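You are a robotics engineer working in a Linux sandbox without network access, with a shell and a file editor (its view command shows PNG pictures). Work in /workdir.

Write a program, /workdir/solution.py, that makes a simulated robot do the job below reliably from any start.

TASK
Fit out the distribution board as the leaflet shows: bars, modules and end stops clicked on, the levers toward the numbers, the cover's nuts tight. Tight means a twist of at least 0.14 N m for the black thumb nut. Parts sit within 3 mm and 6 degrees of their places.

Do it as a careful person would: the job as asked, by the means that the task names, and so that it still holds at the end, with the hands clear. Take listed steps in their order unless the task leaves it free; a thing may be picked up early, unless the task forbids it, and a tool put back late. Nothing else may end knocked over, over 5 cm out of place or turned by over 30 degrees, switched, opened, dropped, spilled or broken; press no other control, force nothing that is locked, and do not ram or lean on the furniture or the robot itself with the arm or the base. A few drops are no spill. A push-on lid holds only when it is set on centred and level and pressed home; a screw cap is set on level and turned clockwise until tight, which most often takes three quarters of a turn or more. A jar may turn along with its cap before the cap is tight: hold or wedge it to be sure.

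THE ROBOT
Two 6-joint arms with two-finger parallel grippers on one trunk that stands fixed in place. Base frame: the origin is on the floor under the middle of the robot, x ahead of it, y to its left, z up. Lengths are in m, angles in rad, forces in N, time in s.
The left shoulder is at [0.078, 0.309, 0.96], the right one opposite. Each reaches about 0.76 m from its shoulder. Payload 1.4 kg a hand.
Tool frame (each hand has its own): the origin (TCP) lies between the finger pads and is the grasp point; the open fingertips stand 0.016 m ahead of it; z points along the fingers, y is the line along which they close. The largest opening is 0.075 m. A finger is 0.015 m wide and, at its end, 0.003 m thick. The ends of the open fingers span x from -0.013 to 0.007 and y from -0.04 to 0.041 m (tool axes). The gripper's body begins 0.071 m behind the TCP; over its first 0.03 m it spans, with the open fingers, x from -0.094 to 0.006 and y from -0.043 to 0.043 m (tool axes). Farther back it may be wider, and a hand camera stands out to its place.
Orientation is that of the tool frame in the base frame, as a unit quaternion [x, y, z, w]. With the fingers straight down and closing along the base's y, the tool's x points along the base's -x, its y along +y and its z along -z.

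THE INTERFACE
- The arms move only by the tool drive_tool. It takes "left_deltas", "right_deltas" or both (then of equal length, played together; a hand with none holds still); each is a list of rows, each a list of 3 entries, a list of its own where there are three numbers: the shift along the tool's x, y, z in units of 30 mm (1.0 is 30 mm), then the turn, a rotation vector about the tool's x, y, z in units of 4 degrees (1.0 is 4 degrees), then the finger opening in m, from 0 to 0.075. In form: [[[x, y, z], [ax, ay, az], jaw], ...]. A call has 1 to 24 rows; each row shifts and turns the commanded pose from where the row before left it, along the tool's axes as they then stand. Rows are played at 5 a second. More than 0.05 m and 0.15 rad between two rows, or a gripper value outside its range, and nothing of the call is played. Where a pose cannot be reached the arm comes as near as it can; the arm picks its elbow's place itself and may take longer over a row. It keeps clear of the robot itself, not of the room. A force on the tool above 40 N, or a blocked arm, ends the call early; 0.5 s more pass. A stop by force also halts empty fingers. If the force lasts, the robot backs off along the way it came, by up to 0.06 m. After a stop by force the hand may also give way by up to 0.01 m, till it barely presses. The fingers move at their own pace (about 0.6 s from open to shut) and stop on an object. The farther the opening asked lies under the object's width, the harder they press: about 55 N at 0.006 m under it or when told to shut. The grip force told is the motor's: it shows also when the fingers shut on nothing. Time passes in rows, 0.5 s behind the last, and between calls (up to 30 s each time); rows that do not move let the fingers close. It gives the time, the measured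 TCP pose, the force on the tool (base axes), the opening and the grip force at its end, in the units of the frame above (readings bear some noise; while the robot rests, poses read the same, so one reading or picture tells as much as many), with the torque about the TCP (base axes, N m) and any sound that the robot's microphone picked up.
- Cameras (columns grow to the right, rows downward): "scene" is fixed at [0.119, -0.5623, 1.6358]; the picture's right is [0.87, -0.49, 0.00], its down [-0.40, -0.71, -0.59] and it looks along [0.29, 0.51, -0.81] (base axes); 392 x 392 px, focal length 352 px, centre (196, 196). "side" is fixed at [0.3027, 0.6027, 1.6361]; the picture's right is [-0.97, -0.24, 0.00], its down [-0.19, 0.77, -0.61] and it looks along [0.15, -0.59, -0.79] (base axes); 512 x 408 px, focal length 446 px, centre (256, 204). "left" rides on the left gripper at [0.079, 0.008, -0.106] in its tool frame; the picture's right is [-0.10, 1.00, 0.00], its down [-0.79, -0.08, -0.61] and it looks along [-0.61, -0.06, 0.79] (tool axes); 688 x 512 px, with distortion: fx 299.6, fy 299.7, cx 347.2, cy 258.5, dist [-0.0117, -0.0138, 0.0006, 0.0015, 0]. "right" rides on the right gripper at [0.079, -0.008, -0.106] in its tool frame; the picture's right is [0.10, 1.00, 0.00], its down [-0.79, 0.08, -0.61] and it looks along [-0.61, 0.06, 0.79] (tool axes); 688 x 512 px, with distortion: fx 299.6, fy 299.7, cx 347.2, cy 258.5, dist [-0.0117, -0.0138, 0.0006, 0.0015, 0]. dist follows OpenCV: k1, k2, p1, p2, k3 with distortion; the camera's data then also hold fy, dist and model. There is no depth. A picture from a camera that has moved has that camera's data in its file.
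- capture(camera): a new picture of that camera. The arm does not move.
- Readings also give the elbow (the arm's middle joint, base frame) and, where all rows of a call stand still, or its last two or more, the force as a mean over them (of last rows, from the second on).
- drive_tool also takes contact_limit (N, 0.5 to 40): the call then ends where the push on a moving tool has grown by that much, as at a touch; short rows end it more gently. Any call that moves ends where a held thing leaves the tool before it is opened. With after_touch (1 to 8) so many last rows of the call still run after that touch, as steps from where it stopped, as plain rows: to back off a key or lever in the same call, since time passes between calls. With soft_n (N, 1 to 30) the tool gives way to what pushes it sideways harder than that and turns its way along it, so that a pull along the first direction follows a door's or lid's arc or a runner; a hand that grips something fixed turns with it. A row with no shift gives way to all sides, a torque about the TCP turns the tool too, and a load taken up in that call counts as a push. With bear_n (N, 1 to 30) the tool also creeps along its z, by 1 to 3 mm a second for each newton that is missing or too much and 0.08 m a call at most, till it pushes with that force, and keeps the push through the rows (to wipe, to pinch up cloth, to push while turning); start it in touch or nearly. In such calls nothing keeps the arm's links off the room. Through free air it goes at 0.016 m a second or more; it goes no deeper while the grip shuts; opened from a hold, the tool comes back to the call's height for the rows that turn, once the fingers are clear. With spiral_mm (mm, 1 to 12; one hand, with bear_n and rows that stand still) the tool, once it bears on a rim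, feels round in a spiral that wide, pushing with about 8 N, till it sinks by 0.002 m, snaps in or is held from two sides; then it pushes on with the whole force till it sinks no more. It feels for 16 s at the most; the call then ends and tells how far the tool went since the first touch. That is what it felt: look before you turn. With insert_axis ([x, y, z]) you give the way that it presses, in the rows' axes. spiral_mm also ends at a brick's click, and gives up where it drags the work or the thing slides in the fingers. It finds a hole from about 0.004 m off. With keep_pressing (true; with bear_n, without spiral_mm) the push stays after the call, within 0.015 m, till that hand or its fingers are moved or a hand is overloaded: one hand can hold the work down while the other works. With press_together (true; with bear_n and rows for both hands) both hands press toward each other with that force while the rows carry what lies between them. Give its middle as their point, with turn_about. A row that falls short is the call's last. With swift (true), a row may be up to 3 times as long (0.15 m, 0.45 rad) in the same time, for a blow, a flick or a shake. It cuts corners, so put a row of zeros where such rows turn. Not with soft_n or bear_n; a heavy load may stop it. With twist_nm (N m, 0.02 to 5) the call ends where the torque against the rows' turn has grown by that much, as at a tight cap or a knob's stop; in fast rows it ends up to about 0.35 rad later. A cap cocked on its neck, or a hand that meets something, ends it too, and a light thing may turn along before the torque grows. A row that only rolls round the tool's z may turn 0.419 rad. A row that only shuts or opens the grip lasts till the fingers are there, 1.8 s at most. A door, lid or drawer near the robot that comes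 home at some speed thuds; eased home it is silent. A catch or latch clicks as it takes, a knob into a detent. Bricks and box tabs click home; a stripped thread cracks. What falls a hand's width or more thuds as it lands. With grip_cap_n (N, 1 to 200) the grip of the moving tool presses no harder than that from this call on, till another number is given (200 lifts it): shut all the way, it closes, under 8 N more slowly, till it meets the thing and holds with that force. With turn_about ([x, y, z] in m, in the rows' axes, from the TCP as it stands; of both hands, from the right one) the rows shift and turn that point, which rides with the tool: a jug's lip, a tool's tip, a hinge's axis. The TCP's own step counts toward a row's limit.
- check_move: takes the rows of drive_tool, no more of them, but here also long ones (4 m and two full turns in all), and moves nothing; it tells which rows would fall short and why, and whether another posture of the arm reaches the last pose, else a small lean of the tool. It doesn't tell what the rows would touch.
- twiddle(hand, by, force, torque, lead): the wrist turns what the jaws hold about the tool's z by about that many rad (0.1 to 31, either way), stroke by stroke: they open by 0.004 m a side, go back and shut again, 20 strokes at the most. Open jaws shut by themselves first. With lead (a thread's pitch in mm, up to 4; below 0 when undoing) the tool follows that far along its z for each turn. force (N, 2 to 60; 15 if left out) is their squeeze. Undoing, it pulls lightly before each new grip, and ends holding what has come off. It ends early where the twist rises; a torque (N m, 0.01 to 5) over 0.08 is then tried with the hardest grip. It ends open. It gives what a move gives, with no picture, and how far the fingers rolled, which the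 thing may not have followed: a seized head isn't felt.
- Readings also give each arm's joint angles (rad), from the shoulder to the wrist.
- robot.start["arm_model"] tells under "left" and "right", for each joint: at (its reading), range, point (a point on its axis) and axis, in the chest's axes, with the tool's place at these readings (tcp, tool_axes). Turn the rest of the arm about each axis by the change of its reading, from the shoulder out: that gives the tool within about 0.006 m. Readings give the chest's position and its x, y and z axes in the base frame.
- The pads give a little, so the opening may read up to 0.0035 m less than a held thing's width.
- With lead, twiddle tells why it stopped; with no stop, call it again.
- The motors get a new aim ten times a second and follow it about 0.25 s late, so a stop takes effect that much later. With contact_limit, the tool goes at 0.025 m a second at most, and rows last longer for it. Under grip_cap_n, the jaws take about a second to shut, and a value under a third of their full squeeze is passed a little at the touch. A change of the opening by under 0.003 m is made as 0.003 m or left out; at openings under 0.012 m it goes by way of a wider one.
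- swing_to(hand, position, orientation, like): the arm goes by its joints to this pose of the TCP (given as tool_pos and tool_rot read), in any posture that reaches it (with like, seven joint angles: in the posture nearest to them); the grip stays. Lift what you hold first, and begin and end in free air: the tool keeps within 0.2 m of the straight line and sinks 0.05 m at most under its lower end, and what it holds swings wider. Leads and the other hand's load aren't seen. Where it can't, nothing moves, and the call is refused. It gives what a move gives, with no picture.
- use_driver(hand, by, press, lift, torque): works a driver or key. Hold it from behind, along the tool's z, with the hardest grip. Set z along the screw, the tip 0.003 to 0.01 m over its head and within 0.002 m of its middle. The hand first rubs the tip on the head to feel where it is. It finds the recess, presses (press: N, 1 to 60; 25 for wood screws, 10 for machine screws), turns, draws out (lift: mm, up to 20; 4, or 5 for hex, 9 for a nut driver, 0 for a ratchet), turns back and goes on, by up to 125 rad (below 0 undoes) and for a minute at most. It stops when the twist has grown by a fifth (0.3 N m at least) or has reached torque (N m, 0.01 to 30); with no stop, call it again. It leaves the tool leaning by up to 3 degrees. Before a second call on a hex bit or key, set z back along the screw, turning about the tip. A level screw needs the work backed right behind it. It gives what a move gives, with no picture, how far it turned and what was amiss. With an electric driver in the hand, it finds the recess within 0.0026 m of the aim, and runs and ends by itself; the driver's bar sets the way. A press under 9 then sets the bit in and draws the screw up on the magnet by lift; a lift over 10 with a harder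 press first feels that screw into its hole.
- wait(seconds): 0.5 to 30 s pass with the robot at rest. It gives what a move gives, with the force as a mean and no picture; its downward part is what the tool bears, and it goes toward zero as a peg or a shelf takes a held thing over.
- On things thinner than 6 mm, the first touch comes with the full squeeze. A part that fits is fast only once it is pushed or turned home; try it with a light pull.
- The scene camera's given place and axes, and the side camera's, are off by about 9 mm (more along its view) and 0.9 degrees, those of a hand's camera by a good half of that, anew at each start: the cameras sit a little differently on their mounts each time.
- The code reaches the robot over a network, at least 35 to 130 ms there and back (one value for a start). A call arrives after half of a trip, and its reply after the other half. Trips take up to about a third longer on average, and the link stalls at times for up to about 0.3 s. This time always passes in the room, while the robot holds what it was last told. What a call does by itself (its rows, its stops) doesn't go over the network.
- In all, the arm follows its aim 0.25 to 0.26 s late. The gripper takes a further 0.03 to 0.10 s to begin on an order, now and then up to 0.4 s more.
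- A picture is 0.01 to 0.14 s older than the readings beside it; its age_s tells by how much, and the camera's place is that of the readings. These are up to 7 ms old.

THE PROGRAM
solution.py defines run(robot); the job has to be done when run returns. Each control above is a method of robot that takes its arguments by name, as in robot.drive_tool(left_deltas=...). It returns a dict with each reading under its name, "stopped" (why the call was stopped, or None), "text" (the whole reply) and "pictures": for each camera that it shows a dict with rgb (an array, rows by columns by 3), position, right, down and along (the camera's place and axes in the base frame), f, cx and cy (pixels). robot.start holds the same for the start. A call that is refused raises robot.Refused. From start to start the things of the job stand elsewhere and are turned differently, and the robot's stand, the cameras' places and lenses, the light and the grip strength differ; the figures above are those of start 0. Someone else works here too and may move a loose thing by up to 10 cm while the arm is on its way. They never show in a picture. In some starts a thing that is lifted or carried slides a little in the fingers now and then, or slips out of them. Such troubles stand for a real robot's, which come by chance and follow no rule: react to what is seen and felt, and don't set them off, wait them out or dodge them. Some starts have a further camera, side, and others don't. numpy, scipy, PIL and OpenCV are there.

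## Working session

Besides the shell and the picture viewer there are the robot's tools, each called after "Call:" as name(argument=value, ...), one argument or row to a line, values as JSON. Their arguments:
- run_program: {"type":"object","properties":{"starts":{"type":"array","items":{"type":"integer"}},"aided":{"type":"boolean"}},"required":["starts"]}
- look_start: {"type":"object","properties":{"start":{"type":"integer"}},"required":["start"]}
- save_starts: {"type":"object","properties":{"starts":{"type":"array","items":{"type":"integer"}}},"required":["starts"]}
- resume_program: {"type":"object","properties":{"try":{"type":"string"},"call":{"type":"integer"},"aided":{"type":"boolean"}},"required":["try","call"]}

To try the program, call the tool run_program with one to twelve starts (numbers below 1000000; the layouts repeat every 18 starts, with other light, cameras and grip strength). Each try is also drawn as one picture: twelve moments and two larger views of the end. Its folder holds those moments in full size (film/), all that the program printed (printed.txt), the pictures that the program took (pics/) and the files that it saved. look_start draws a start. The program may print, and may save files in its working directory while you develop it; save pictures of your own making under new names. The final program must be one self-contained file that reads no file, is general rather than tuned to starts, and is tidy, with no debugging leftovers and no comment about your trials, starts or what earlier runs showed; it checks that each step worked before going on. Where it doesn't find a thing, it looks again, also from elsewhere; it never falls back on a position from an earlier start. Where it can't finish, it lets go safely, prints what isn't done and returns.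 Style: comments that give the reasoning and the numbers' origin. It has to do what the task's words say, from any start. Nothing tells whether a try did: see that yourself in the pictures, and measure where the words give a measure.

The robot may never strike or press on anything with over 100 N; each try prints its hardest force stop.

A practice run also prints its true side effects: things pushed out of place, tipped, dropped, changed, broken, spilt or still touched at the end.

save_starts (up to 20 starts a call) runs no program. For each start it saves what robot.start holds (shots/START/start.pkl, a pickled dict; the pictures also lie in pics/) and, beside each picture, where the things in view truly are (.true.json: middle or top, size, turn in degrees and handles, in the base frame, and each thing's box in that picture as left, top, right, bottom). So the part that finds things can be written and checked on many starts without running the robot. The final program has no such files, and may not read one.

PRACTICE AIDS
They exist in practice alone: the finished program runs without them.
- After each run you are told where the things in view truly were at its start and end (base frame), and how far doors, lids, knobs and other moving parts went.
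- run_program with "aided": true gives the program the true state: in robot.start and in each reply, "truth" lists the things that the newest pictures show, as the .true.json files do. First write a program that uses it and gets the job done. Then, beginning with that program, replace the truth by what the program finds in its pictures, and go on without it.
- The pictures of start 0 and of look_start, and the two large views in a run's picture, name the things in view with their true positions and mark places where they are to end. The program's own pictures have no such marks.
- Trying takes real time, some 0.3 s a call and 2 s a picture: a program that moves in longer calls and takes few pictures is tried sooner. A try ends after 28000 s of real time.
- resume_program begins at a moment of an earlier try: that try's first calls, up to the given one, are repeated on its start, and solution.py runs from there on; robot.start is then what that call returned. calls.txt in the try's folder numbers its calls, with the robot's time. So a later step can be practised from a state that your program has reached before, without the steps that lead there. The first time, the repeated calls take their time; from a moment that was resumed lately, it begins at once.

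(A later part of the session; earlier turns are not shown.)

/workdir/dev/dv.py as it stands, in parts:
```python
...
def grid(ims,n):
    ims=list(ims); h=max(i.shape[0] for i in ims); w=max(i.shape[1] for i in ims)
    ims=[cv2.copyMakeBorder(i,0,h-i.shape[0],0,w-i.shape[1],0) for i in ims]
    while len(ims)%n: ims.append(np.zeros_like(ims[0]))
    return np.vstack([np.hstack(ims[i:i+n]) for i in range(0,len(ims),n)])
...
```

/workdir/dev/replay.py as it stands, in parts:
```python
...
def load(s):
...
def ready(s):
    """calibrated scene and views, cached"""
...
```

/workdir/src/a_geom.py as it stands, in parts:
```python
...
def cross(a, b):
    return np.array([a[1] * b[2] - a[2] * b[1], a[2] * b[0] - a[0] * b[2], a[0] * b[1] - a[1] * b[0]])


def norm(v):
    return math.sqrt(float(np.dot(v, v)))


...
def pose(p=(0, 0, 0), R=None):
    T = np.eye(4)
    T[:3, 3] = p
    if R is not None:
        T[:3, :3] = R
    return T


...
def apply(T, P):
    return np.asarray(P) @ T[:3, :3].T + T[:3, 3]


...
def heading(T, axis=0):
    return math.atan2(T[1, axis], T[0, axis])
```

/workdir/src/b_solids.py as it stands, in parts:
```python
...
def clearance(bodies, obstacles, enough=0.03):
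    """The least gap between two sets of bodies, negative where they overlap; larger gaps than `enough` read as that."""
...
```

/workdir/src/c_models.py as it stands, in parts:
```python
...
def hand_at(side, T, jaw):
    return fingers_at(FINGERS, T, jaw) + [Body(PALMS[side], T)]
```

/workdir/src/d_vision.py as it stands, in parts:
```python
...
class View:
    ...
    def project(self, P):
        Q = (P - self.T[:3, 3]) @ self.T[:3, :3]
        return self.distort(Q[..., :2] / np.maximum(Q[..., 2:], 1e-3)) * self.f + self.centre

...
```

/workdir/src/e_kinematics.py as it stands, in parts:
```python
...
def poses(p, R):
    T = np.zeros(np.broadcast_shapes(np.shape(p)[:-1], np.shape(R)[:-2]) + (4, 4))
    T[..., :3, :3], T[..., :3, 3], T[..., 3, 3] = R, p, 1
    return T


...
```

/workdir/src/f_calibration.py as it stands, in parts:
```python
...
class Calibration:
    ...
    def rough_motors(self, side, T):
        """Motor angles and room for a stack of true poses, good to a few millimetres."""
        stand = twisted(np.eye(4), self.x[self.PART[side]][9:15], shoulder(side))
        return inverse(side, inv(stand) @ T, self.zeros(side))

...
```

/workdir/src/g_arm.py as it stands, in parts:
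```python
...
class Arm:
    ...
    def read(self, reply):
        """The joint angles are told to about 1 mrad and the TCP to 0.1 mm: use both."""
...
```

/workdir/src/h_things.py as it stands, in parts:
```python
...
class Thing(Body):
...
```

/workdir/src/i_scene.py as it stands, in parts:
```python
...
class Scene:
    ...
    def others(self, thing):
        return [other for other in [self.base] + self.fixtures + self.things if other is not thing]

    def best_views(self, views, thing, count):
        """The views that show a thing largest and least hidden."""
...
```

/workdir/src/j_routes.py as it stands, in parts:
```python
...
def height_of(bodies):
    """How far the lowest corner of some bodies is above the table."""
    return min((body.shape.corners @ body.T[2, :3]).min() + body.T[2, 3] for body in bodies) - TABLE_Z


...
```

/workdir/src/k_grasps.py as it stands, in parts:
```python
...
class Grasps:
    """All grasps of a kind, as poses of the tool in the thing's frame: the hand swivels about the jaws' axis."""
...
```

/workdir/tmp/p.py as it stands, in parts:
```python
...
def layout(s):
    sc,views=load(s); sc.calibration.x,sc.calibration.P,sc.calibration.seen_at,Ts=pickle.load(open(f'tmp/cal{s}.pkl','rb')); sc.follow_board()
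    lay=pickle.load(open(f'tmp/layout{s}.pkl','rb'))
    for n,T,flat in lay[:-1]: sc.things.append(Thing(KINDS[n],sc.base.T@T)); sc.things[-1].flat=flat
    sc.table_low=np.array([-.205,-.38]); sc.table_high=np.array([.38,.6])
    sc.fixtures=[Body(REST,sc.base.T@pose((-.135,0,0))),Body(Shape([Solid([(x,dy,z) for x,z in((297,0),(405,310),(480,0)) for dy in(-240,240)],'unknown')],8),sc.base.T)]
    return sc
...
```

```bash
cd /workdir && cat dev/dv.py dev/xp.py dev/replay.py dev/survey_prog.py dev/head.txt
```

```text
"""development helpers"""
import sys,pickle,glob,os,time
for _f in sorted(glob.glob('/workdir/src/[a-y]_*.py')): exec(compile(open(_f).read(),_f,'exec'))
DEBUG=False
np.set_printoptions(precision=3,suppress=True,linewidth=170)
def cam_pose(p): 
    U,_,V=np.linalg.svd(np.column_stack([p['right'],p['down'],p['along']])); return pose(p['position'],U@V)
def grid(ims,n):
    ims=list(ims); h=max(i.shape[0] for i in ims); w=max(i.shape[1] for i in ims)
    ims=[cv2.copyMakeBorder(i,0,h-i.shape[0],0,w-i.shape[1],0) for i in ims]
    while len(ims)%n: ims.append(np.zeros_like(ims[0]))
    return np.vstack([np.hstack(ims[i:i+n]) for i in range(0,len(ims),n)])
def overlay(view,bodies,others,table,size=None,s=2,label='',pad=25,gamma=1.0,full=False):
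    es=[Edges(view,[b],[o for o in list(bodies)+list(others) if o is not b],table,limit=3000) for b in bodies]
    uv=np.vstack([view.project(e.P) for e in es])
    x0=y0=0; x1,y1=view.size
    if len(uv) and not full:
        x0,y0=np.maximum(uv.min(0)-pad,0).astype(int); x1,y1=np.minimum(uv.max(0)+pad,view.size).astype(int)
    if size: s=min(size[0]/(x1-x0),size[1]/(y1-y0))
    im=np.ascontiguousarray(view.rgb[y0:y1,x0:x1,::-1])
    if gamma!=1: im=(255*(im/255.)**gamma).astype('u1')
    im=cv2.resize(im,None,fx=s,fy=s,interpolation=cv2.INTER_CUBIC)
    for e in es:
        if not len(e): continue
        uv,n,_=e.in_picture(view,e.P)
        for u,m in zip(uv,n):
            c=(u-[x0,y0]+0.5)*s-0.5; t=np.array([-m[1],m[0]])*2
            cv2.line(im,tuple(np.round((c-t)*16).astype(int)),tuple(np.round((c+t)*16).astype(int)),(255,0,255),1,cv2.LINE_AA,4)
    im=np.ascontiguousarray(im[::-1,::-1]); cv2.putText(im,label,(3,14),0,0.5,(0,255,255),1); return im
def rectify(view,T,xr,yr,z,res,grid_mm=10):
    """picture on plane z of frame T; X up, Y left (mm)"""
    xs=np.arange(xr[1],xr[0],-res); ys=np.arange(yr[1],yr[0],-res)
    P=np.stack(np.broadcast_arrays(xs[:,None],ys[None,:],float(z)),-1)*MM
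    uv=view.project(apply(T,P)).astype('f4'); im=cv2.remap(np.ascontiguousarray(view.rgb[...,::-1]),uv[...,0],uv[...,1],cv2.INTER_CUBIC)
    if grid_mm:
      for x in range(int(np.ceil(xr[0]/grid_mm))*grid_mm,int(xr[1]),grid_mm):
        cv2.putText(im,str(x),(0,int((xr[1]-x)/res)+4),0,0.35,(0,255,255))
        for y in range(int(np.ceil(yr[0]/grid_mm))*grid_mm,int(yr[1]),grid_mm): cv2.circle(im,(int(round((yr[1]-y)/res)),int(round((xr[1]-x)/res))),1,(255,0,255),-1)
      for y in range(int(np.ceil(yr[0]/grid_mm))*grid_mm,int(yr[1]),grid_mm): cv2.putText(im,str(y),(int((yr[1]-y)/res)-8,10),0,0.35,(0,255,255))
    return im
def refit_planes(shape,items,table,fixed=(),iters=4,sig=1.5,verbose=True,ps=0.01):
    """items: (view, T, others). Free offsets of all planes, with per-view poses. Prints changes."""
    nP=len(shape.planes); d=np.zeros(nP); tw=np.zeros((len(items),6))
    E=[Edges(v,[Body(shape,T)],o,(table if table is not None else T),limit=3000) for v,T,o in items]
    for it in range(iters):
        span=[4,3,2.5,2,2,2][it]; N=nP+6*len(items); rows=[];res=[];ws=[]
        for k,((v,T,o),e) in enumerate(zip(items,E)):
            src=shape.source[e.index]; i1=shape.first[src[:,0]]+src[:,1]; i2=shape.first[src[:,0]]+src[:,2]
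            A=np.stack([shape.planes[i1,:3],shape.planes[i2,:3]],1).astype(float); Ai=T[:3,:3]@np.linalg.pinv(A)
            P=e.P+Ai[:,:,0]*d[i1,None]+Ai[:,:,1]*d[i2,None]; P=apply(twisted(np.eye(4),tw[k],T[:3,3]),P)
            off,found,gain=e.measure(v,P,span); J=np.zeros((len(P),N)); r=np.arange(len(P))
            J[r,i1]=np.einsum('ij,ij->i',Ai[:,:,0],e.side)*gain; J[r,i2]=np.einsum('ij,ij->i',Ai[:,:,1],e.side)*gain
            J[:,nP+6*k:nP+6*k+6]=np.hstack([e.side,np.cross(P-T[:3,3],e.side)])*gain[:,None]
            rows.append(J); res.append(off); ws.append(found**2*e.weight*4)
        J=np.vstack(rows); r=np.concatenate(res); w0=np.concatenate(ws)
        pr=np.r_[np.full(nP,1/(sig*MM)**2),np.tile([1/ps**2]*3+[1/.03**2]*3,len(items))]
        for k,s in enumerate(shape.solids):
            sl=slice(shape.first[k],shape.first[k]+len(s.planes))
            if s.print_only: pr[sl][np.abs(s.planes[:,2])>.9]=1e10
        for k,n in fixed:
            s=shape.solids[k]; pr[shape.first[k]:shape.first[k]+len(s.planes)][np.abs(s.planes[:,:3]@n)>.9]=1e11
        x=np.r_[d,tw.ravel()]; st=np.zeros(N)
        for _ in range(4):
            w=w0/(1+((r-J@st)/(0.35*span))**2)**2; H=J.T@(J*w[:,None])+np.diag(pr); st=np.linalg.solve(H,J.T@(w*r)-pr*x)
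        x+=st; d=x[:nP]; tw=x[nP:].reshape(-1,6)
    sd=np.sqrt(np.diag(np.linalg.inv(H)))[:nP]; names=list(COLOURS)
    for k,s in enumerate(shape.solids):
        if s.smooth and len(s.planes)>8:
            sl=slice(shape.first[k],shape.first[k]+len(s.planes)); n=s.planes[:,:3]; m=np.abs(n[:,2])<.5
            W=1/sd[sl][m]; c=np.linalg.lstsq(np.c_[n[m,:2],np.ones(m.sum())]*W[:,None],d[sl][m]*W,rcond=None)[0]
            top=np.argmax(n[:,2]); print(k,names[s.paint],'rod centre',np.round((s.corners.mean(0)[:2]+c[:2])*1e3,1),'dr %.1f'%(c[2]*1e3),'top %.1f'%((s.corners[:,2].max()+d[sl][top])*1e3)); continue
        out=[]
        for ax in range(3):
            for sg in(-1,1):
                j=np.argmax(s.planes[:,ax]*sg); g=shape.first[k]+j
                out.append(('%6.1f'%(sg*(-s.planes[j,3]+d[g])*1e3))+('?' if sd[g]>0.6*MM else ' '))
        print('%2d %-8s'%(k,names[s.paint]),'x',out[0],out[1],'y',out[2],out[3],'z',out[4],out[5])
    return [twisted(T,t) for (v,T,o),t in zip(items,tw)]
def logged(fn):
    import traceback
    def run(robot):
        sys.stdout=open('log.txt','w',buffering=1); t0=time.time()
        try: fn(robot)
        except Exception: traceback.print_exc(file=sys.stdout); sys.__stdout__.write('EXC\n')
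        print('wall %.0f cpu %.0f'%(time.time()-t0,time.process_time()))
    return run
def make_arms(robot):
    cal=Calibration(); L,R=Arm(robot,'left',cal),Arm(robot,'right',cal); L.other,R.other=R,L; return cal,L,R
class Counted:
    """robot wrapper that counts calls and logs them"""
    def __init__(s,robot,n=0): s.__dict__.update(robot=robot,n=n,verbose=False,t=0)
    def __getattr__(s,k):
        v=getattr(s.robot,k)
        if not callable(v) or k=='Refused': return v
        def f(**kw):
            s.n+=1; r=v(**kw); s.t=r.get('time_s',s.t)
            extra={x:r[x] for x in r if not x.startswith(('left_','right_','chest','left joints allow','right joints allow','taken')) and x not in('time_s','text','pictures','stopped','truth')}
            if extra or r.get('stopped'): print('   [call %d %s]'%(s.n,k),r.get('stopped'),extra)
            return r
        return f
def _ids():
    d={'kind:'+k:v for k,v in KINDS.items()}; d.update({'shape:'+k:v.shape for k,v in KINDS.items()}); d.update(basekind=BASE_KIND,base=BASE,rest=REST); return d
def save_state(name,obj,robot):
    ids={id(v):k for k,v in _ids().items()}; ids[id(robot)]='robot'
    class P(pickle.Pickler):
        def persistent_id(s,o): return ids.get(id(o))
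    P(open(name+'.state','wb')).dump((obj,robot.n)); print('STATE',name,'at call',robot.n,'t',robot.t)
def load_state(path,robot):
    ids=_ids(); ids['robot']=robot
    class U(pickle.Unpickler):
        def persistent_load(s,k): return ids[k]
    obj,robot.n=U(open(path,'rb')).load(); return obj
class Stub: pass
def offline(state,start):
    """load a state offline; gives (obj, viewer) where viewer(path, jaw) makes a View from a saved picture"""
    import json
    robot=Stub(); robot.start=pickle.load(open(f'/workdir/shots/{start}/start.pkl','rb'))
    o=load_state(state,robot); sc=o[0] if isinstance(o,tuple) else o
    cal,L,R=make_arms(robot); m0={'left':L.mount,'right':R.mount}
    def viewer(path,jaw):
        p=json.load(open(path.replace('.png','.json'))); p['rgb']=cv2.imread(path)[...,::-1].copy()
        a=[a for a in sc.arms if a.name in os.path.basename(path)][0]
        a.q=inverse(a.side,camera_pose(p)@inv(m0[a.name]))[0]; a.width=jaw
        return sc.view(a,p)
    return o,viewer
"""helpers for experiments"""
def costs(arm,kind,T):
    g=Grasps.of(kind); tools=T@g.T
    room=np.minimum(arm.calibration.rough_motors(arm.side,tools)[1],arm.calibration.rough_motors(arm.side,tools+np.outer([0,0,.04,0],[0,0,0,1]))[1])
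    return np.where(room>0.08,g.cost+0.3*np.arccos(-tools[:,2,2].clip(-1,1))**2+0.5*np.maximum(0,.4-room),np.inf)
def choose(sc,arm,thing,seats,ok=None,extra=()):
    g=Grasps.of(thing.kind); best=[]
    for S in seats:
        c=costs(arm,thing.kind,thing.T)+costs(arm,thing.kind,S)
        best+=[(c[i],i,S) for i in np.nonzero(np.isfinite(c))[0] if ok is None or ok(S@g.T[i],g.T[i])]
    for c,i,S in sorted(best,key=lambda e:e[0]):
        a=gap(hand_at(arm.side,thing.T@g.T[i],g.width[i]+12*MM),sc.others(thing)); b=gap(hand_at(arm.side,S@g.T[i],g.width[i]-2*MM),sc.others(thing)+list(extra))
        if a>2.5*MM and b>1.5*MM: print('grasp',i,'cost %.2f'%c,'gaps',a,b,'at',apply(g.T[i],PAD)/MM,'z',(S@g.T[i])[:3,2],'x',(S@g.T[i])[:3,0]); return g.T[i],g.width[i],S
    raise Trouble('no grasp')
def travel(sc,arm,T):
    obstacles=sc.others(arm.held)+arm.other.bodies()
    r=arm.follow(route(arm,T,obstacles)); return r
def look(sc,arm,name=None):
    v=sc.view(arm)
    if arm.held: arm.held.T=arm.tool()@arm.grip
    f=sc.anchor(v); print('   anchor %.2f/%d'%(f.score,f.count),f.twist[:3]/MM,f.twist[3:]/DEG)
    if arm.held: sc.locate_held(v)
    if name: cv2.imwrite(name+'.png',overlay(v,[sc.base]+sc.things,sc.fixtures,TABLE,s=1.3,full=True))
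    return v
def pick(sc,arm,thing,G,w,lift=0.04):
    arm.jaw=min(WIDE_OPEN,w+14*MM)
    top=(apply(thing.T,thing.shape.corners)[:,2].max()-TABLE_Z)
    for k in range(2):
        T=thing.T@G; up=max(0.02,top+0.012-height_of(hand_at(arm.side,T,arm.jaw)))
        if k==0: travel(sc,arm,shifted(T,up*Z))
        else: arm.settle(shifted(T,up*Z),1.5*MM,PAD,1)
        v=look(sc,arm); sc.locate(v,thing)
    T=thing.T@G; arm.follow(arm.line(T,6*MM)); arm.settle(T,1.2*MM,PAD,3,1.0)
    r=arm.set_jaw(max(0,w-10*MM)); print('closed',arm.width,r[arm.name+'_grip_force'],(apply(arm.tool(),PAD)-apply(T,PAD))/MM)
    arm.held=thing; arm.grip=inv(arm.tool())@thing.T
    arm.follow(arm.line(shifted(T,lift*Z),8*MM)); print('lifted',arm.width)
def where(arm,S):
    d=inv(S)@arm.tool()@arm.grip; return 'off %s turn %s F %s w %.1f'%((d[:3,3]/MM).round(1),(rotvec(d[:3,:3])/DEG).round(1),arm.force,arm.width/MM)
def get(sc,name,near=None):
    c=[t for t in sc.things if t.kind.name==name]
    return min(c,key=lambda t:norm(t.middle()[:2]-near)) if near is not None else c[0]

def load(path,robot):
    o=load_state(path,robot); sc=o[0] if isinstance(o,tuple) else o
    for a in sc.arms:
        if not isinstance(a.lag,Lag): a.lag=Lag(a.side)
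    return o
def hover(sc,a,S,h,name=None,point=(0,0,0)):
    T=shifted(S,h*Z)@inv(a.grip); a.follow(a.line(T,5*MM)); a.settle(T,1.5*MM,apply(a.grip,point),2); look(sc,a,name)
    T=shifted(S,h*Z)@inv(a.grip); a.settle(T,0.6*MM,apply(a.grip,point),5); print('hover',where(a,S))
def lower(a,S,depth=3*MM):
    a.follow(a.line(shifted(S,-depth*Z)@inv(a.grip),3*MM),free=False); print('lowered',where(a,S))
def press(a,S,newtons,point):
    q=a.q.copy(); off=a.push(-newtons*Z,point)
    r=play({a:[q+off*s for s in (0.2,0.4,0.6,0.8,1,1,1)]}); print('pressed',newtons,where(a,S),r.get(a.name+'_mean force'))
    heard=r.get('heard')
    r=play({a:[q+off*s for s in (0.6,0.3,0.1)]}); print('eased',where(a,S))
    return heard
def release(sc,a,S,name='after'):
    w=a.width+8*MM; a.set_jaw(w); t=a.held; t.T=S; a.held=None
    a.follow(a.line(shifted(a.tool(),0.035*Z),6*MM)); v=look(sc,a); t.flat=False; sc.locate(v,t); d=inv(S)@t.T; print('rests at',d[:3,3]/MM,rotvec(d[:3,:3])/DEG)
    if name: cv2.imwrite(name+'.png',overlay(v,[sc.base]+sc.things,sc.fixtures,TABLE,s=1.3,full=True))
def resync(a,up=0.0):
    """after a call that moved the command by itself"""
    T=forward(a.side,a.q); T=shifted(T,up*Z)
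    r=a.robot.swing_to(hand=a.name,position=T[:3,3].tolist(),orientation=Rotation.from_matrix(T[:3,:3]).as_quat().tolist(),like=np.insert(a.q,2,0).tolist())
    a.aim=T; a.command=inverse(a.side,T)[0]; a.read(r); a.other.read(r); return r
def spiral(a,S,mm=5,n=8,rows=3):
    ax=(a.aim[:3,:3].T@(forward(a.side,a.q)[:3,:3]@a.tool()[:3,:3].T@-Z))
    r=play({a:[a.command]*rows},bear_n=n,spiral_mm=mm,insert_axis=ax.tolist()); print('spiral',where(a,S),'t',r['time_s'],'|',r['text'][:300].replace('\n',' / '))
    a.command=a.q.copy(); a.aim=forward(a.side,a.q); return r
exec(open('/workdir/dev/dv.py').read())
class Stub: pass
def load(s):
    log=pickle.load(open(sorted(glob.glob(f'/workdir/runs/0[12][126]_start{s}/log.pkl'))[-1],'rb'))
    robot=Stub(); robot.start=pickle.load(open(f'/workdir/shots/{s}/start.pkl','rb'))
    cal,L,R=make_arms(robot)
    sc=Scene(cal,(L,R)); views=[]
    for e in log: e['pic']['rgb']=cv2.imdecode(e['pic']['png'],1)
    for a in(L,R): calibrate_camera(a,[(e['pic'],e['w']) for e in log if e['h']==a.name][:3])
    sv=[e for e in log if e['tag']=='survey']
    for l,r in zip(sv[::2],sv[1::2]):
        L.q,L.width,R.q,R.width=l['q'],l['w'],r['q'],r['w']
        views+=[sc.view(L,l['pic']),sc.view(R,r['pic'])]
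    order=[0,3,4,2,5,1]; views=[views[2*k+j] for k in order for j in(0,1)]
    return sc,views
def ready(s):
    """calibrated scene and views, cached"""
    sc,views=load(s); f=f'/workdir/tmp/cal{s}.pkl'
    if os.path.exists(f):
        sc.calibration.x,sc.calibration.P,sc.calibration.seen_at,Ts=pickle.load(open(f,'rb')); sc.follow_board()
        for v,T in zip(views,Ts):
            sc.place_camera(v); m=T@inv(v.T); v.T=T; v.hand=[Body(b.shape,m@b.T) for b in v.hand]
    else:
        sc.calibrate(views)
        for v in views: sc.place_camera(v); sc.anchor(v)
        pickle.dump((sc.calibration.x,sc.calibration.P,sc.calibration.seen_at,[v.T for v in views]),open(f,'wb'))
    return sc,views
import sys; sys.path.insert(0,'/workdir/dev'); import build; lib=build.load(); globals().update({k:v for k,v in vars(lib).items() if not k.startswith('__')})
SURVEY=[[0.06,0.34,1.5,1.37,1.42,0.03],[0.18,0.58,1.33,1.1,2.0,-1.75],[0.55,0.41,1.66,0.84,2.26,-1.88],[0.38,0.45,1.45,1.25,1.6,0.6],[0.08,0.72,1.19,1.26,0.9,1.82],[-0.31,0.68,1.44,0.73,0.97,1.93]]
@logged
def run(robot):
    robot=Counted(robot); cal,L,R=make_arms(robot); sc=Scene(cal,(L,R)); views=[]
    for k,q in enumerate(SURVEY):
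        q=np.array(q); play({L:[q,q],R:[q,q]})
        if k==0:
            shots={L:[],R:[]}
            for w in (0.04,0.012,None):
                for a in (L,R): shots[a].append((a.picture(),a.width)); a.jaw=w or a.jaw
                if w: play({L:[q]*3,R:[q]*3})
            for a in (L,R): calibrate_camera(a,shots[a])
        views+=[sc.view(a) for a in (L,R)]
    views=[views[2*k+j] for k in (0,3,4,2,5,1) for j in(0,1)]
    sc.calibrate(views)
    for v in views: sc.anchor(v)
    sc.find_fixtures(views); sc.find_things(views)
    q=np.array([-0.5,0.1,1.68,1.35,1.58,-0.3]); play({L:[q,q],R:[q,q]})
    for t in sc.things: print(t.kind.name,t.middle(),t.score)
    save_state('survey',sc,robot)
import sys; sys.path.insert(0,'/workdir/dev'); import build; lib=build.load(); globals().update({k:v for k,v in vars(lib).items() if not k.startswith('__')})
```

```bash
cd /workdir && cat src/d_vision.py; (python tmp/t.py 16 11 > tmp/t16.out 2>&1 &)
```

```text
# ---------------------------------------------------------------------------
# Fitting shapes to the edges of a picture
# ---------------------------------------------------------------------------
# Steps of log colour are split into brightness and two hues. Shadows and wood
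# grain change mostly the brightness, so the hues count for more.
TO_FEATURES = np.array([[1 / 3, 1 / 3, 1 / 3], [1.6, -1.6, 0], [0.8, 0.8, -1.6]])
DARK = 14.0  # grey levels added before taking logarithms, about the grain of a dark patch


class View:
    """A picture with the camera's lens and its believed pose."""

    def __init__(self, picture, T):
        self.rgb = np.asarray(picture["rgb"])
        self.smooth = cv2.GaussianBlur(self.rgb.astype(np.float32), (0, 0), 0.7)
        self.f = np.array([picture["f"], picture.get("fy", picture["f"])], float)
        # The given centre counts from the picture's corner, pixel indices from the first pixel's middle.
        self.centre = np.array([picture["cx"], picture["cy"]], float) - 0.5
        self.k = np.array(picture.get("dist", np.zeros(5)), float)
        self.size = np.array(self.rgb.shape[1::-1])
        self.T = T
        self.hand = []  # bodies that ride with the camera
        self.chances = None

    def distort(self, xy):
        x, y, k = xy[..., 0], xy[..., 1], self.k
        r2 = np.minimum(x * x + y * y, 4.0)
        s = 1 + r2 * (k[0] + r2 * (k[1] + r2 * k[4]))
        return np.stack([x * s + 2 * k[2] * x * y + k[3] * (r2 + 2 * x * x),
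                         y * s + k[2] * (r2 + 2 * y * y) + 2 * k[3] * x * y], -1)

    def project(self, P):
        Q = (P - self.T[:3, 3]) @ self.T[:3, :3]
        return self.distort(Q[..., :2] / np.maximum(Q[..., 2:], 1e-3)) * self.f + self.centre

    def rays(self, uv):
        goal = (np.asarray(uv, float) - self.centre) / self.f
        xy = goal.copy()
        for _ in range(5):
            xy += goal - self.distort(xy)
        d = np.concatenate([xy, np.ones(xy.shape[:-1] + (1,))], -1) @ self.T[:3, :3].T
        return d / np.linalg.norm(d, axis=-1, keepdims=True)

    def inside(self, uv, border=3):
        return ((uv >= border) & (uv <= self.size - 1 - border)).all(-1)

    def sample(self, uv, image=None):
        uv = np.asarray(uv, np.float32)
        return cv2.remap(self.smooth if image is None else image, uv[..., 0], uv[..., 1], cv2.INTER_LINEAR,
                         borderMode=cv2.BORDER_REPLICATE)


class Edges:
    """The samples of some bodies' edges that should show in a view, with the colour step expected at each."""

    def __init__(self, view, bodies, others, table, limit=450):
        P = np.vstack([apply(b.T, b.shape.points) for b in bodies])
        tangent = np.vstack([b.shape.tangents @ b.T[:3, :3].T for b in bodies])
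        self.index = np.arange(len(P))
        eye = view.T[:3, 3]
        ray = P - eye
        reach = np.linalg.norm(ray, axis=1)
        ray /= reach[:, None]
        side = np.cross(ray, tangent)
        sine = np.linalg.norm(side, axis=1)
        keep = np.nonzero(view.inside(view.project(P), 5) & (sine > 0.25) & (ray @ view.T[:3, 2] > 0.3))[0]
        if len(keep) > 4 * limit:
            keep = keep[np.random.default_rng(0).permutation(len(keep))[:4 * limit]]
        P, tangent, ray, reach, side = P[keep], tangent[keep], ray[keep], reach[keep], side[keep] / sine[keep, None]
        n = len(P)
        # Look half a pixel to either side of each sample.
        both = np.vstack([ray - side * 0.5 / view.f[0], ray + side * 0.5 / view.f[0]])
        dist, paint, normal, owner = cast(list(bodies) + list(others) + view.hand, eye, both, table)
        dist, paint, owner = dist.reshape(2, n), paint.reshape(2, n), owner.reshape(2, n)
        normal = normal.reshape(2, n, 3)
        slack = 1.0 * MM + 0.006 * reach
        mine = (owner >= 0) & (owner < len(bodies)) & (np.abs(dist - reach) < slack)
        visible = mine.any(0) & (dist.min(0) > reach - slack) & (paint != PAINT["unknown"]).all(0)
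        # Light comes mostly from above, so tops are brighter than sides.
        shade = 0.68 + 0.32 * (normal @ table[:3, 2])
        look = np.log(PALETTE[paint] * shade[..., None] + DARK) @ TO_FEATURES.T
        step = look[1] - look[0]
        same = paint[0] == paint[1]
        corner = (np.einsum("ij,ij->i", normal[0], normal[1]) < 0.6) | (np.abs(dist[0] - dist[1]) > 3 * slack)
        size = np.linalg.norm(step, axis=1)
        # Where only the lighting tells two faces apart, or one is shiny, either may be the brighter.
        shiny = np.isin(paint, [PAINT["rail"], PAINT["steel"]]).any(0) & (paint != PAINT["slot"]).all(0)
        self.unsigned = (size < 0.2) | shiny & (np.linalg.norm(step[:, 1:], axis=1) < 0.3)
        step[self.unsigned] = (0.15, 0, 0)
        chosen = np.nonzero(visible & (~same | corner & (paint[0] != PAINT["finger"])))[0]
        if len(chosen) > limit:
            chosen = chosen[np.random.default_rng(0).permutation(len(chosen))[:limit]]
        self.index, self.unsigned, self.step = keep[chosen], self.unsigned[chosen], step[chosen]
        self.P, self.side, self.tangent = P[chosen], side[chosen], tangent[chosen]
        self.paint = paint[:, chosen]
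        self.size = np.linalg.norm(self.step, axis=1)
        self.weight = np.where(same[chosen] | self.unsigned, 0.4, 1.0)

    def __len__(self):
        return len(self.P)

    def in_picture(self, view, P):
        """Pixels of the samples, the edges' normals there and pixels per metre across them."""
        uv = view.project(P)
        along = view.project(P + 1e-4 * self.tangent) - uv
        along /= np.linalg.norm(along, axis=1, keepdims=True) + 1e-12
        normal = np.stack([-along[:, 1], along[:, 0]], 1)
        gain = np.einsum("ij,ij->i", view.project(P + 1e-4 * self.side) - uv, normal) / 1e-4
        return uv, normal * np.sign(gain)[:, None], np.abs(gain)

    def strength(self, change):
        """How well measured steps of log colour (samples along the first axis) agree with the expected ones, -1 to 1."""
        shape = (len(self),) + (1,) * (change.ndim - 2)
        direction = (self.step / self.size[:, None]) @ TO_FEATURES
        s = np.einsum("i...k,ik->i...", change, direction.astype(np.float32))
        s = np.where(self.unsigned.reshape(shape), np.abs(s), s)
        return s / (np.abs(s) + (0.06 + 0.22 * self.size).reshape(shape))

    def measure(self, view, P, span):
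        """Look across each edge for the step: offsets in pixels, their strengths, and the pixels per metre."""
        uv, normal, gain = self.in_picture(view, P)
        offsets = np.arange(-math.ceil(span) - 2, math.ceil(span) + 2.01, 0.5)
        line = uv[:, None] + offsets[:, None] * normal[:, None]
        along = normal[:, None, ::-1] * (1.1, -1.1)
        colour = (view.sample(line) + view.sample(line + along) + view.sample(line - along)) / 3
        logs = np.log(colour + DARK)
        score = self.strength(logs[:, 6:] - logs[:, :-6])
        offsets = offsets[3:-3]
        peak = (score[:, 1:-1] >= score[:, :-2]) & (score[:, 1:-1] > score[:, 2:])
        k = np.where(peak, score[:, 1:-1] * np.exp(-0.5 * (offsets[1:-1] / (0.8 * span)) ** 2), -1).argmax(1) + 1
        rows = np.arange(len(k))
        found = np.where(peak[rows, k - 1] & view.inside(uv), np.maximum(score[rows, k], 0), 0)
        # Logarithms would pull a blurred edge toward its dark side: place it by the plain colours.
        jump = colour[rows, k + 6] - colour[rows, k]
        slope = np.einsum("ijk,ik->ij", colour[:, 2:] - colour[:, :-2], jump)
        window = k[:, None] + np.arange(0, 5)
        window = np.clip(window + (slope[rows[:, None], window].argmax(1) - 2)[:, None], 0, slope.shape[1] - 1)
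        mass = slope[rows[:, None], window]
        mass = np.maximum(mass - 0.9 * np.maximum(mass.min(1, keepdims=True), 0), 0) + 1e-9
        place = (mass * window).sum(1) / mass.sum(1)
        return offsets[0] + 0.5 * (place - 2), found, gain


class Fit:
    """A rigid correction of some bodies: the move, its covariance about the pivot, and how well the edges agree."""

    def __init__(self, twist, pivot, covariance, score, count):
        self.twist, self.move = twist, twisted(np.eye(4), twist, pivot)
        self.covariance, self.score, self.count = covariance, score, count


def coarse_search(view, edges, pivot, prior):
    """Try moves drawn from the prior, narrowing on the best; gives the twist whose edges agree best."""
    pick = np.random.default_rng(1).permutation(len(edges))[:140]
    few = object.__new__(Edges)
    few.__dict__ = {name: (value if name == "paint" else value[pick]) for name, value in edges.__dict__.items()}
    uv, normal, _ = few.in_picture(view, few.P)
    arm = few.P - pivot
    moves = [np.tile(e, (len(arm), 1)) for e in np.eye(3)] + [np.cross(e, arm) for e in np.eye(3)]
    flow = np.stack([(view.project(few.P + 1e-4 * m) - uv) / 1e-4 for m in moves], -1)
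    # Modes of the prior, scaled so that a unit of each moves the picture by one pixel.
    root = np.linalg.cholesky(prior + 1e-14 * np.eye(6))
    _, spread, modes = np.linalg.svd(flow.reshape(-1, 6) @ root / math.sqrt(len(arm)), full_matrices=False)
    basis = root @ modes.T / spread
    if spread[0] < 1.5:
        return np.zeros(6)
    rng = np.random.default_rng(2)
    best = np.zeros((1, 6))
    for width, blur, count in ((1e9, 2.0, 900), (5.0, 1.5, 500), (2.5, 1.0, 300)):
        if width > 1e8 and spread[0] < 5:
            continue
        tries = best[rng.integers(len(best), size=count)]
        tries[len(best):] += rng.normal(size=(count - len(best), 6)) * np.minimum(1.2 * spread, width)
        tries[:len(best)] = best
        at = uv[:, None] + np.einsum("ijk,nk->inj", flow @ basis, tries)
        low, high = np.clip([at.min((0, 1)) - 8, at.max((0, 1)) + 8], 0, view.size - 2).astype(int)
        logs = np.log(cv2.GaussianBlur(view.smooth[low[1]:high[1] + 2, low[0]:high[0] + 2], (0, 0), blur) + DARK)
        reach = (1.3 * blur + 0.5) * normal[:, None]
        change = view.sample(at - low + reach, logs) - view.sample(at - low - reach, logs)
        score = (few.strength(change) * view.inside(at, 1)).T @ few.weight / few.weight.sum()
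        score -= 0.01 * ((tries / spread) ** 2).sum(1)
        best = tries[np.argsort(-score)[:8]]
    return basis @ best[0]


def fit(view, bodies, others, table, pivot, prior, carry=False, start=None, search=None):
    """Move the bodies as one so that their edges match the picture.

    prior is the covariance of the twist about the pivot. The search begins at the twist `start` and is as wide as the
    covariance `search`, if these are given. With carry, the doubt lies in the camera's pose, so the other bodies and
    the table move along.
    """
    twist = np.zeros(6) if start is None else start
    information = np.linalg.inv(prior + 1e-14 * np.eye(6))
    covariance, score, edges = prior, 0.0, []
    for stage, spans in enumerate(((), (5, 3.5), (2.5, 2, 2))):
        move = twisted(np.eye(4), twist, pivot)
        around = [Body(b.shape, move @ b.T) for b in others] if carry else others
        edges = Edges(view, [Body(b.shape, move @ b.T) for b in bodies], around, move @ table if carry else table)
        if len(edges) < 8:
            return Fit(np.zeros(6), pivot, prior, 0.0, len(edges))
        if stage == 0:
            twist = twist + coarse_search(view, edges, pivot + twist[:3], prior if search is None else search)
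        home = apply(inv(move), edges.P)
        for span in spans:
            P = apply(twisted(np.eye(4), twist, pivot), home)
            offset, found, gain = edges.measure(view, P, span)
            J = np.hstack([edges.side, np.cross(P - pivot - twist[:3], edges.side)]) * gain[:, None]
            step = np.zeros(6)
            for _ in range(4):
                # Errors of 0.6 px, shared by neighbouring samples, so that many count as at most 60.
                w = edges.weight * found ** 2 / (1 + ((offset - J @ step) / (0.3 * span)) ** 2) ** 2
                w *= 2.5 / 0.6 ** 2 * min(1.0, 60 / max(w.sum() * 2.5, 1))
                covariance = np.linalg.inv(J.T @ (J * w[:, None]) + information)
                step = covariance @ (J.T @ (w * offset) - information @ twist)
            twist = twist + step
            agree = np.minimum(found / 0.5, 1) * np.exp(-0.5 * ((offset - J @ step) / 0.9) ** 2)
            score = float(agree @ edges.weight / edges.weight.sum())
    return Fit(twist, pivot, covariance, score, len(edges))


def spread(shift, turn, about=None, pivot=None):
    """Covariance of a twist about the pivot, from standard deviations (mm, degrees) of one about another point."""
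    S = np.diag(np.concatenate([np.broadcast_to(shift, 3) * MM, np.broadcast_to(turn, 3) * DEG]) ** 2)
    return S if about is None else moved_covariance(S, about, pivot)


def moved_covariance(S, about, pivot):
    A = np.eye(6)
    A[:3, 3:] = -skew(pivot - about)
    return A @ S @ A.T


# ---------------------------------------------------------------------------
# Colours
# ---------------------------------------------------------------------------
# Each family: its paints, and the mean and spread of log(red/green), log(green/blue) and log brightness,
# once the picture is balanced on the wood.
FAMILIES = {
    "wood": (("wood", "stand"), (0.28, 0.45, 4.75), (0.06, 0.09, 0.35)),
    "white": (("plastic", "paper", "rail", "steel"), (0.06, 0.09, 5.2), (0.07, 0.1, 0.4)),
    "grey": (("grey", "tab", "rib", "slot"), (0.0, -0.01, 4.6), (0.06, 0.08, 0.3)),
    "black": (("black", "charcoal", "hole", "finger"), (0.05, 0.05, 3.75), (0.12, 0.14, 0.38)),
    "red": (("red", "orange"), (1.0, 0.12, 4.5), (0.3, 0.15, 0.4)),
    "yellow": (("yellow",), (0.2, 1.0, 4.7), (0.1, 0.25, 0.5)),
    "brass": (("brass",), (0.1, 0.6, 5.2), (0.1, 0.25, 0.5)),
    "blue": (("blue",), (-0.42, -0.5, 4.6), (0.18, 0.2, 0.5)),
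    "green": (("green",), (-0.7, 0.5, 4.5), (0.28, 0.2, 0.5)),
    "copper": (("copper",), (0.64, 0.7, 4.35), (0.14, 0.2, 0.45)),
}
FAMILY = np.array([next((k for k, f in enumerate(FAMILIES.values()) if paint in f[0]), -1) for paint in COLOURS])
WOOD, WHITE, GREY, BLACK, RED, YELLOW, BRASS, BLUE, GREEN, COPPER = range(10)


def colour_chances(view):
    """For each family, a picture of how well (0 to 255) each pixel suits it."""
    if view.chances is None:
        logs = np.log(view.smooth + 6)
        look = np.dstack([logs[..., 0] - logs[..., 1], logs[..., 1] - logs[..., 2], logs.mean(2)])
        _, wood, width = FAMILIES["wood"]
        few = np.ascontiguousarray(look[::4, ::4])
        wooden = (np.abs(few - wood) < (0.18, 0.22, 1.2)).all(2)
        if wooden.sum() > 300:
            usual = np.median(few[wooden], 0)
            # The light falls unevenly: the wood round about tells how bright it is at each place.
            share = cv2.GaussianBlur(wooden.astype(np.float32), (0, 0), 7)
            light = cv2.GaussianBlur((few[..., 2] - usual[2]) * wooden, (0, 0), 7) / (share + 0.03)
            look += (wood - usual).astype(np.float32)
            look[..., 2] -= 0.8 * cv2.resize(light, tuple(view.size.tolist()))
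        chances = np.array([(1 + (((look - np.float32(mean)) / np.float32(width)) ** 2).sum(2) / 12) ** -7.5
                            * np.float32(2e-3 / np.prod(width)) for _, mean, width in FAMILIES.values()])
        chances[BRASS] *= 0.1
        chances /= chances.sum(0) + 1e-4
        # Brass mirrors its surroundings, and blur washes the colour out of narrow strips.
        chances[BRASS] += chances[YELLOW] + 0.65 * chances[[WOOD, WHITE, GREY, COPPER]].sum(0)
        for family in (BLUE, GREEN):
            chances[family] = cv2.dilate(chances[family], np.ones((3, 3), np.uint8))
        # White, grey and black differ only in brightness, which shade and sheen confuse.
        white, grey, black = chances[[WHITE, GREY, BLACK]]
        chances[[WHITE, GREY, BLACK]] = white + 0.7 * grey, grey + 0.5 * white + 0.3 * black, black + 0.6 * grey + 0.12 * white
        view.chances = (255 * chances).astype(np.uint8)
    return view.chances


def colour_match(view, body, others):
    """How well the colours in the body's outline agree with its paints (0 to 1), and how much of it shows (0 to 1)."""
    uv = view.project(apply(body.T, body.shape.corners))
    low, high = np.maximum(uv.min(0), -200), np.minimum(uv.max(0), view.size + 200)
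    step = max(1.0, math.sqrt(max(np.prod(high - low), 1) / 1200))
    uv = np.mgrid[low[0]:high[0]:step, low[1]:high[1]:step].reshape(2, -1).T
    if len(uv) == 0 or (body.middle() - view.T[:3, 3]) @ view.T[:3, 2] < 0.02:
        return 0.0, 0.0
    rays = view.rays(uv)
    alone = cast([body], view.T[:3, 3], rays, TABLE)[3] == 0
    uv, rays = uv[alone & view.inside(uv)], rays[alone & view.inside(uv)]
    _, paint, _, owner = cast([body] + list(others) + view.hand, view.T[:3, 3], rays, TABLE)
    uv, family = np.round(uv[owner == 0]).astype(int), FAMILY[paint[owner == 0]]
    if len(uv) == 0:
        return 0.0, 0.0
    # A small patch of colour tells as much as a larger white face: weigh each family by the root of its area.
    weight = 1 / np.sqrt(np.bincount(family)[family])
    return float(colour_chances(view)[family, uv[:, 1], uv[:, 0]] @ weight / weight.sum() / 255), len(uv) / alone.sum()
```

View /workdir/start0/pics/000_scene.png

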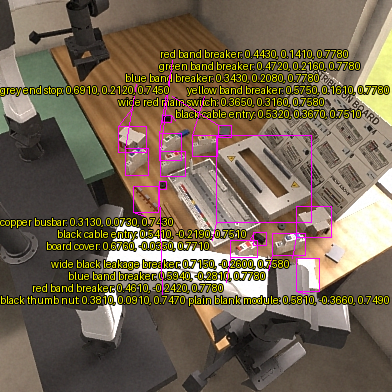

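View /workdir/start0/pics/000_side.png

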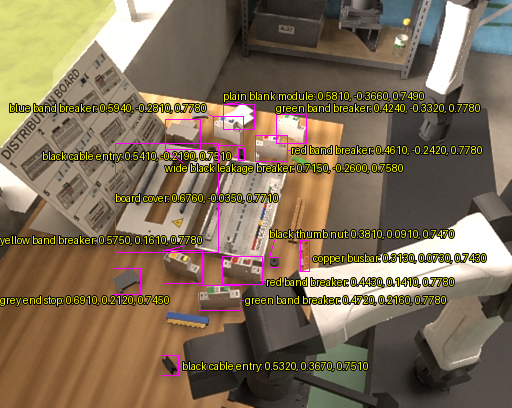

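```bash
cd /workdir && sleep 60; cat tmp/t16.out; cat > tmp/d1.py <<'EOF'
__name__='x'; exec(open('tmp/p.py').read())
def best_room(sc,thing,T,obst,leans=(0,),places=None):
    g=Grasps.of(thing.kind); out=[]
    for lean in leans:
        best=(-9,None); bestfree=(-9,None)
        for arm in sc.arms:
          for sg in ((1,-1) if lean else (1,)):
            tools=T@g.T
            if lean:
                piv=tools[:,:3,3]+tools[:,:3,:3]@PAD
                ax=np.cross(tools[:,:3,1],Z); ax/=np.linalg.norm(ax,axis=1)[:,None]+1e-9
                Q=Rotation.from_rotvec(ax*sg*lean*DEG).as_matrix(); R=Q@tools[:,:3,:3]; tools=poses(piv-R@PAD,R)
            room=arm.calibration.rough_motors(arm.side,tools)[1]
            for i in np.argsort(-room)[:80]:
                h=hand_at(arm.side,tools[i],g.width[i]+8*MM)
                if height_of(h)<0.5*MM or height_of(h[2:])<4*MM: continue
                tilt=round(np.degrees(np.arccos(-tools[i,2,2])))
                if room[i]>best[0]: best=(room[i],tilt)
                if room[i]>bestfree[0] and clearance(h,obst,5*MM)>2*MM: bestfree=(room[i],tilt)
        out.append('L%d %.2f/%s free %.2f/%s'%(lean,*best,*bestfree))
    return ' ; '.join(out)
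for s in range(18):
    sc=layout(s); b=sc.base
    print(s,'base',b.T[:2,3],round(heading(b.T)/DEG))
    for n,p in SEATS[:2]:
        t=Thing(KINDS[n],b.T@pose(np.array(p)*MM)); print('   seat',n,best_room(sc,t,t.T,sc.others(t),(0,4,8)))
    t=[t for t in sc.things if t.kind.name=='cover'][0]; print('   cover',t.T[:2,3],round(heading(t.T)/DEG),best_room(sc,t,t.T,[b],(0,10,20)))
EOF
python tmp/d1.py
```

```text
16 50s bubar:1.20 blbar:1.13 MISSING [] [-0.204 -0.38 ] [-134.949    0.918]
   scale 1.000 []
11 48s bubar:1.28 blbar:1.27 MISSING [] [-0.204 -0.38 ] [-135.175    1.211]
   scale 1.001 []
0 base [ 0.484 -0.046] -1
   seat blue bar L0 0.78/50 free -9.00/None ; L4 0.94/40 free -9.00/None ; L8 0.99/41 free -9.00/None
   seat green bar L0 0.84/40 free -9.00/None ; L4 0.90/40 free -9.00/None ; L8 0.96/31 free -9.00/None
   cover [ 0.675 -0.044] 179 L0 -0.79/20 free -0.79/20 ; L10 0.11/22 free 0.11/22 ; L20 0.17/28 free 0.17/28
1 base [ 0.489 -0.092] -1
   seat blue bar L0 0.77/40 free -9.00/None ; L4 0.91/40 free -9.00/None ; L8 0.97/41 free -9.00/None
   seat green bar L0 0.72/40 free -9.00/None ; L4 0.77/30 free -9.00/None ; L8 0.82/21 free -9.00/None
   cover [ 0.676 -0.084] 4 L0 -0.94/20 free -0.94/20 ; L10 0.00/22 free 0.00/22 ; L20 0.47/22 free 0.47/22
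2 base [ 0.48  -0.036] 0
   seat blue bar L0 0.83/40 free -9.00/None ; L4 0.94/40 free -9.00/None ; L8 0.99/41 free -9.00/None
   seat green bar L0 0.80/40 free -9.00/None ; L4 0.83/30 free -9.00/None ; L8 0.87/50 free -9.00/None
   cover [ 0.663 -0.041] -1 L0 -0.56/20 free -0.56/20 ; L10 0.29/22 free 0.29/22 ; L20 0.29/28 free 0.29/28
3 base [ 0.541 -0.136] 0
   seat blue bar L0 -9.00/None free -9.00/None ; L4 0.33/50 free -9.00/None ; L8 0.66/50 free -9.00/None
   seat green bar L0 -9.00/None free -9.00/None ; L4 0.25/40 free -9.00/None ; L8 0.62/41 free -9.00/None
   cover [ 0.729 -0.127] 4 L0 -2.27/20 free -2.27/20 ; L10 -1.23/14 free -1.23/14 ; L20 -0.21/22 free -0.21/22
4 base [ 0.478 -0.086] 1
   seat blue bar L0 0.84/40 free -9.00/None ; L4 0.97/40 free -9.00/None ; L8 1.00/41 free -9.00/None
   seat green bar L0 0.74/40 free -9.00/None ; L4 0.78/30 free -9.00/None ; L8 0.82/21 free -9.00/None
   cover [ 0.671 -0.084] 1 L0 -0.65/20 free -0.65/20 ; L10 0.25/22 free 0.25/22 ; L20 0.54/22 free 0.54/22
5 base [ 0.475 -0.037] 1
   seat blue bar L0 0.90/40 free -9.00/None ; L4 0.95/40 free -9.00/None ; L8 1.01/31 free -9.00/None
   seat green bar L0 0.84/40 free -9.00/None ; L4 0.88/40 free -9.00/None ; L8 0.92/31 free -9.00/None
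   cover [ 0.672 -0.043] -178 L0 -0.93/20 free -0.93/20 ; L10 -0.01/22 free -0.01/22 ; L20 0.26/28 free 0.26/28
6 base [0.484 0.011] 0
   seat blue bar L0 0.80/40 free -9.00/None ; L4 0.90/40 free -9.00/None ; L8 0.92/31 free -9.00/None
   seat green bar L0 0.81/40 free -9.00/None ; L4 0.95/40 free -9.00/None ; L8 0.97/41 free -9.00/None
   cover [0.675 0.02 ] -7 L0 -0.88/20 free -0.88/20 ; L10 -0.05/22 free -0.05/22 ; L20 0.37/28 free 0.37/28
7 base [ 0.471 -0.044] -1
   seat blue bar L0 0.88/40 free -9.00/None ; L4 0.94/40 free -9.00/None ; L8 1.03/31 free -9.00/None
   seat green bar L0 0.85/40 free -9.00/None ; L4 0.91/30 free -9.00/None ; L8 0.94/21 free -9.00/None
   cover [ 0.663 -0.047] 179 L0 -0.50/20 free -0.50/20 ; L10 0.22/22 free 0.22/22 ; L20 0.33/22 free 0.33/22
8 base [ 0.476 -0.04 ] 0
   seat blue bar L0 0.85/40 free -9.00/None ; L4 0.98/40 free -9.00/None ; L8 1.02/41 free -9.00/None
   seat green bar L0 0.88/40 free -9.00/None ; L4 0.89/30 free -9.00/None ; L8 0.90/31 free -9.00/None
   cover [0.68  0.049] 1 L0 -0.93/20 free -0.93/20 ; L10 -0.01/22 free -0.01/22 ; L20 0.22/28 free 0.22/28
9 base [ 0.478 -0.036] 0
   seat blue bar L0 0.87/40 free -9.00/None ; L4 0.94/40 free -9.00/None ; L8 0.98/41 free -9.00/None
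   seat green bar L0 0.82/40 free -9.00/None ; L4 0.87/40 free -9.00/None ; L8 0.89/31 free -9.00/None
   cover [ 0.672 -0.021] 175 L0 -0.63/20 free -0.63/20 ; L10 0.09/22 free 0.09/22 ; L20 0.24/28 free 0.24/28
10 base [ 0.474 -0.043] 0
   seat blue bar L0 0.86/40 free -9.00/None ; L4 0.92/40 free -9.00/None ; L8 0.98/31 free -9.00/None
   seat green bar L0 0.83/40 free -9.00/None ; L4 0.89/30 free -9.00/None ; L8 0.97/31 free -9.00/None
   cover [ 0.664 -0.034] 178 L0 -0.49/20 free -0.49/20 ; L10 0.10/22 free 0.10/22 ; L20 0.18/28 free 0.18/28
11 base [ 0.487 -0.025] 2
   seat blue bar L0 0.89/40 free -9.00/None ; L4 0.99/40 free -9.00/None ; L8 1.04/41 free -9.00/None
   seat green bar L0 0.70/50 free -9.00/None ; L4 0.88/50 free -9.00/None ; L8 0.93/50 free -9.00/None
   cover [ 0.671 -0.017] 3 L0 -0.94/20 free -0.94/20 ; L10 -0.07/22 free -0.07/22 ; L20 0.30/28 free 0.30/28
12 base [ 0.488 -0.036] 1
   seat blue bar L0 0.80/40 free -9.00/None ; L4 0.94/40 free -9.00/None ; L8 0.99/41 free -9.00/None
   seat green bar L0 0.73/40 free -9.00/None ; L4 0.83/40 free -9.00/None ; L8 0.88/50 free -9.00/None
   cover [ 0.671 -0.024] -176 L0 -0.90/20 free -0.90/20 ; L10 -0.05/22 free -0.05/22 ; L20 0.30/28 free 0.30/28
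13 base [ 0.496 -0.041] 0
   seat blue bar L0 0.71/50 free -9.00/None ; L4 0.84/40 free -9.00/None ; L8 0.94/41 free -9.00/None
   seat green bar L0 0.68/40 free -9.00/None ; L4 0.83/40 free -9.00/None ; L8 0.87/41 free -9.00/None
   cover [ 0.689 -0.04 ] -180 L0 -1.21/20 free -1.21/20 ; L10 -0.27/22 free -0.27/22 ; L20 0.22/28 free 0.22/28
14 base [ 0.493 -0.04 ] 0
   seat blue bar L0 0.74/50 free -9.00/None ; L4 0.88/40 free -9.00/None ; L8 0.96/41 free -9.00/None
   seat green bar L0 0.70/40 free -9.00/None ; L4 0.85/40 free -9.00/None ; L8 0.87/41 free -9.00/None
   cover [ 0.678 -0.05 ] 2 L0 -1.00/20 free -1.00/20 ; L10 -0.07/22 free -0.07/22 ; L20 0.29/28 free 0.29/28
15 base [0.482 0.014] 0
   seat blue bar L0 0.85/40 free -9.00/None ; L4 0.87/40 free -9.00/None ; L8 0.96/31 free -9.00/None
   seat green bar L0 0.80/40 free -9.00/None ; L4 0.93/40 free -9.00/None ; L8 0.96/41 free -9.00/None
   cover [0.667 0.032] 4 L0 -0.50/20 free -0.50/20 ; L10 0.11/22 free 0.11/22 ; L20 0.21/28 free 0.21/28
16 base [0.495 0.017] 1
   seat blue bar L0 0.75/40 free -9.00/None ; L4 0.90/40 free -9.00/None ; L8 0.94/41 free -9.00/None
   seat green bar L0 0.72/50 free -9.00/None ; L4 0.82/50 free -9.00/None ; L8 0.94/41 free -9.00/None
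   cover [0.698 0.021] -179 L0 -1.48/20 free -1.48/20 ; L10 -0.54/22 free -0.54/22 ; L20 0.19/28 free 0.19/28
17 base [ 0.479 -0.032] 1
   seat blue bar L0 0.88/40 free -9.00/None ; L4 0.96/40 free -9.00/None ; L8 1.00/41 free -9.00/None
   seat green bar L0 0.80/40 free -9.00/None ; L4 0.85/50 free -9.00/None ; L8 0.90/50 free -9.00/None
   cover [ 0.671 -0.02 ] -178 L0 -1.02/20 free -1.02/20 ; L10 -0.10/22 free -0.10/22 ; L20 0.28/28 free 0.28/28
```

```bash
cd /workdir && cat > tmp/b1.py <<'EOF'
exec(open('dev/replay.py').read())
ims=[]
for s in (0,1,12,16):
    sc,views=ready(s); lay=pickle.load(open(f'tmp/layout{s}.pkl','rb'))
    for n,T,flat in lay[:-1]: sc.things.append(Thing(KINDS[n],sc.base.T@T))
    for t in sc.things:
        if t.kind.name in('blue bar','green bar'):
            v=sc.best_views(views,t,1)[0]; uv=v.project(apply(t.T,t.shape.corners)); a=np.maximum(uv.min(0)-10,0).astype(int); b=(uv.max(0)+10).astype(int)
            im=v.rgb[a[1]:b[1],a[0]:b[0],::-1]; k=min(380/im.shape[1],300/im.shape[0]); ims.append(cv2.resize(im,None,fx=k,fy=k,interpolation=cv2.INTER_CUBIC))
cv2.imwrite('tmp/o.png',grid(ims,4))
EOF
python tmp/b1.py
```

```text
(no output)
```

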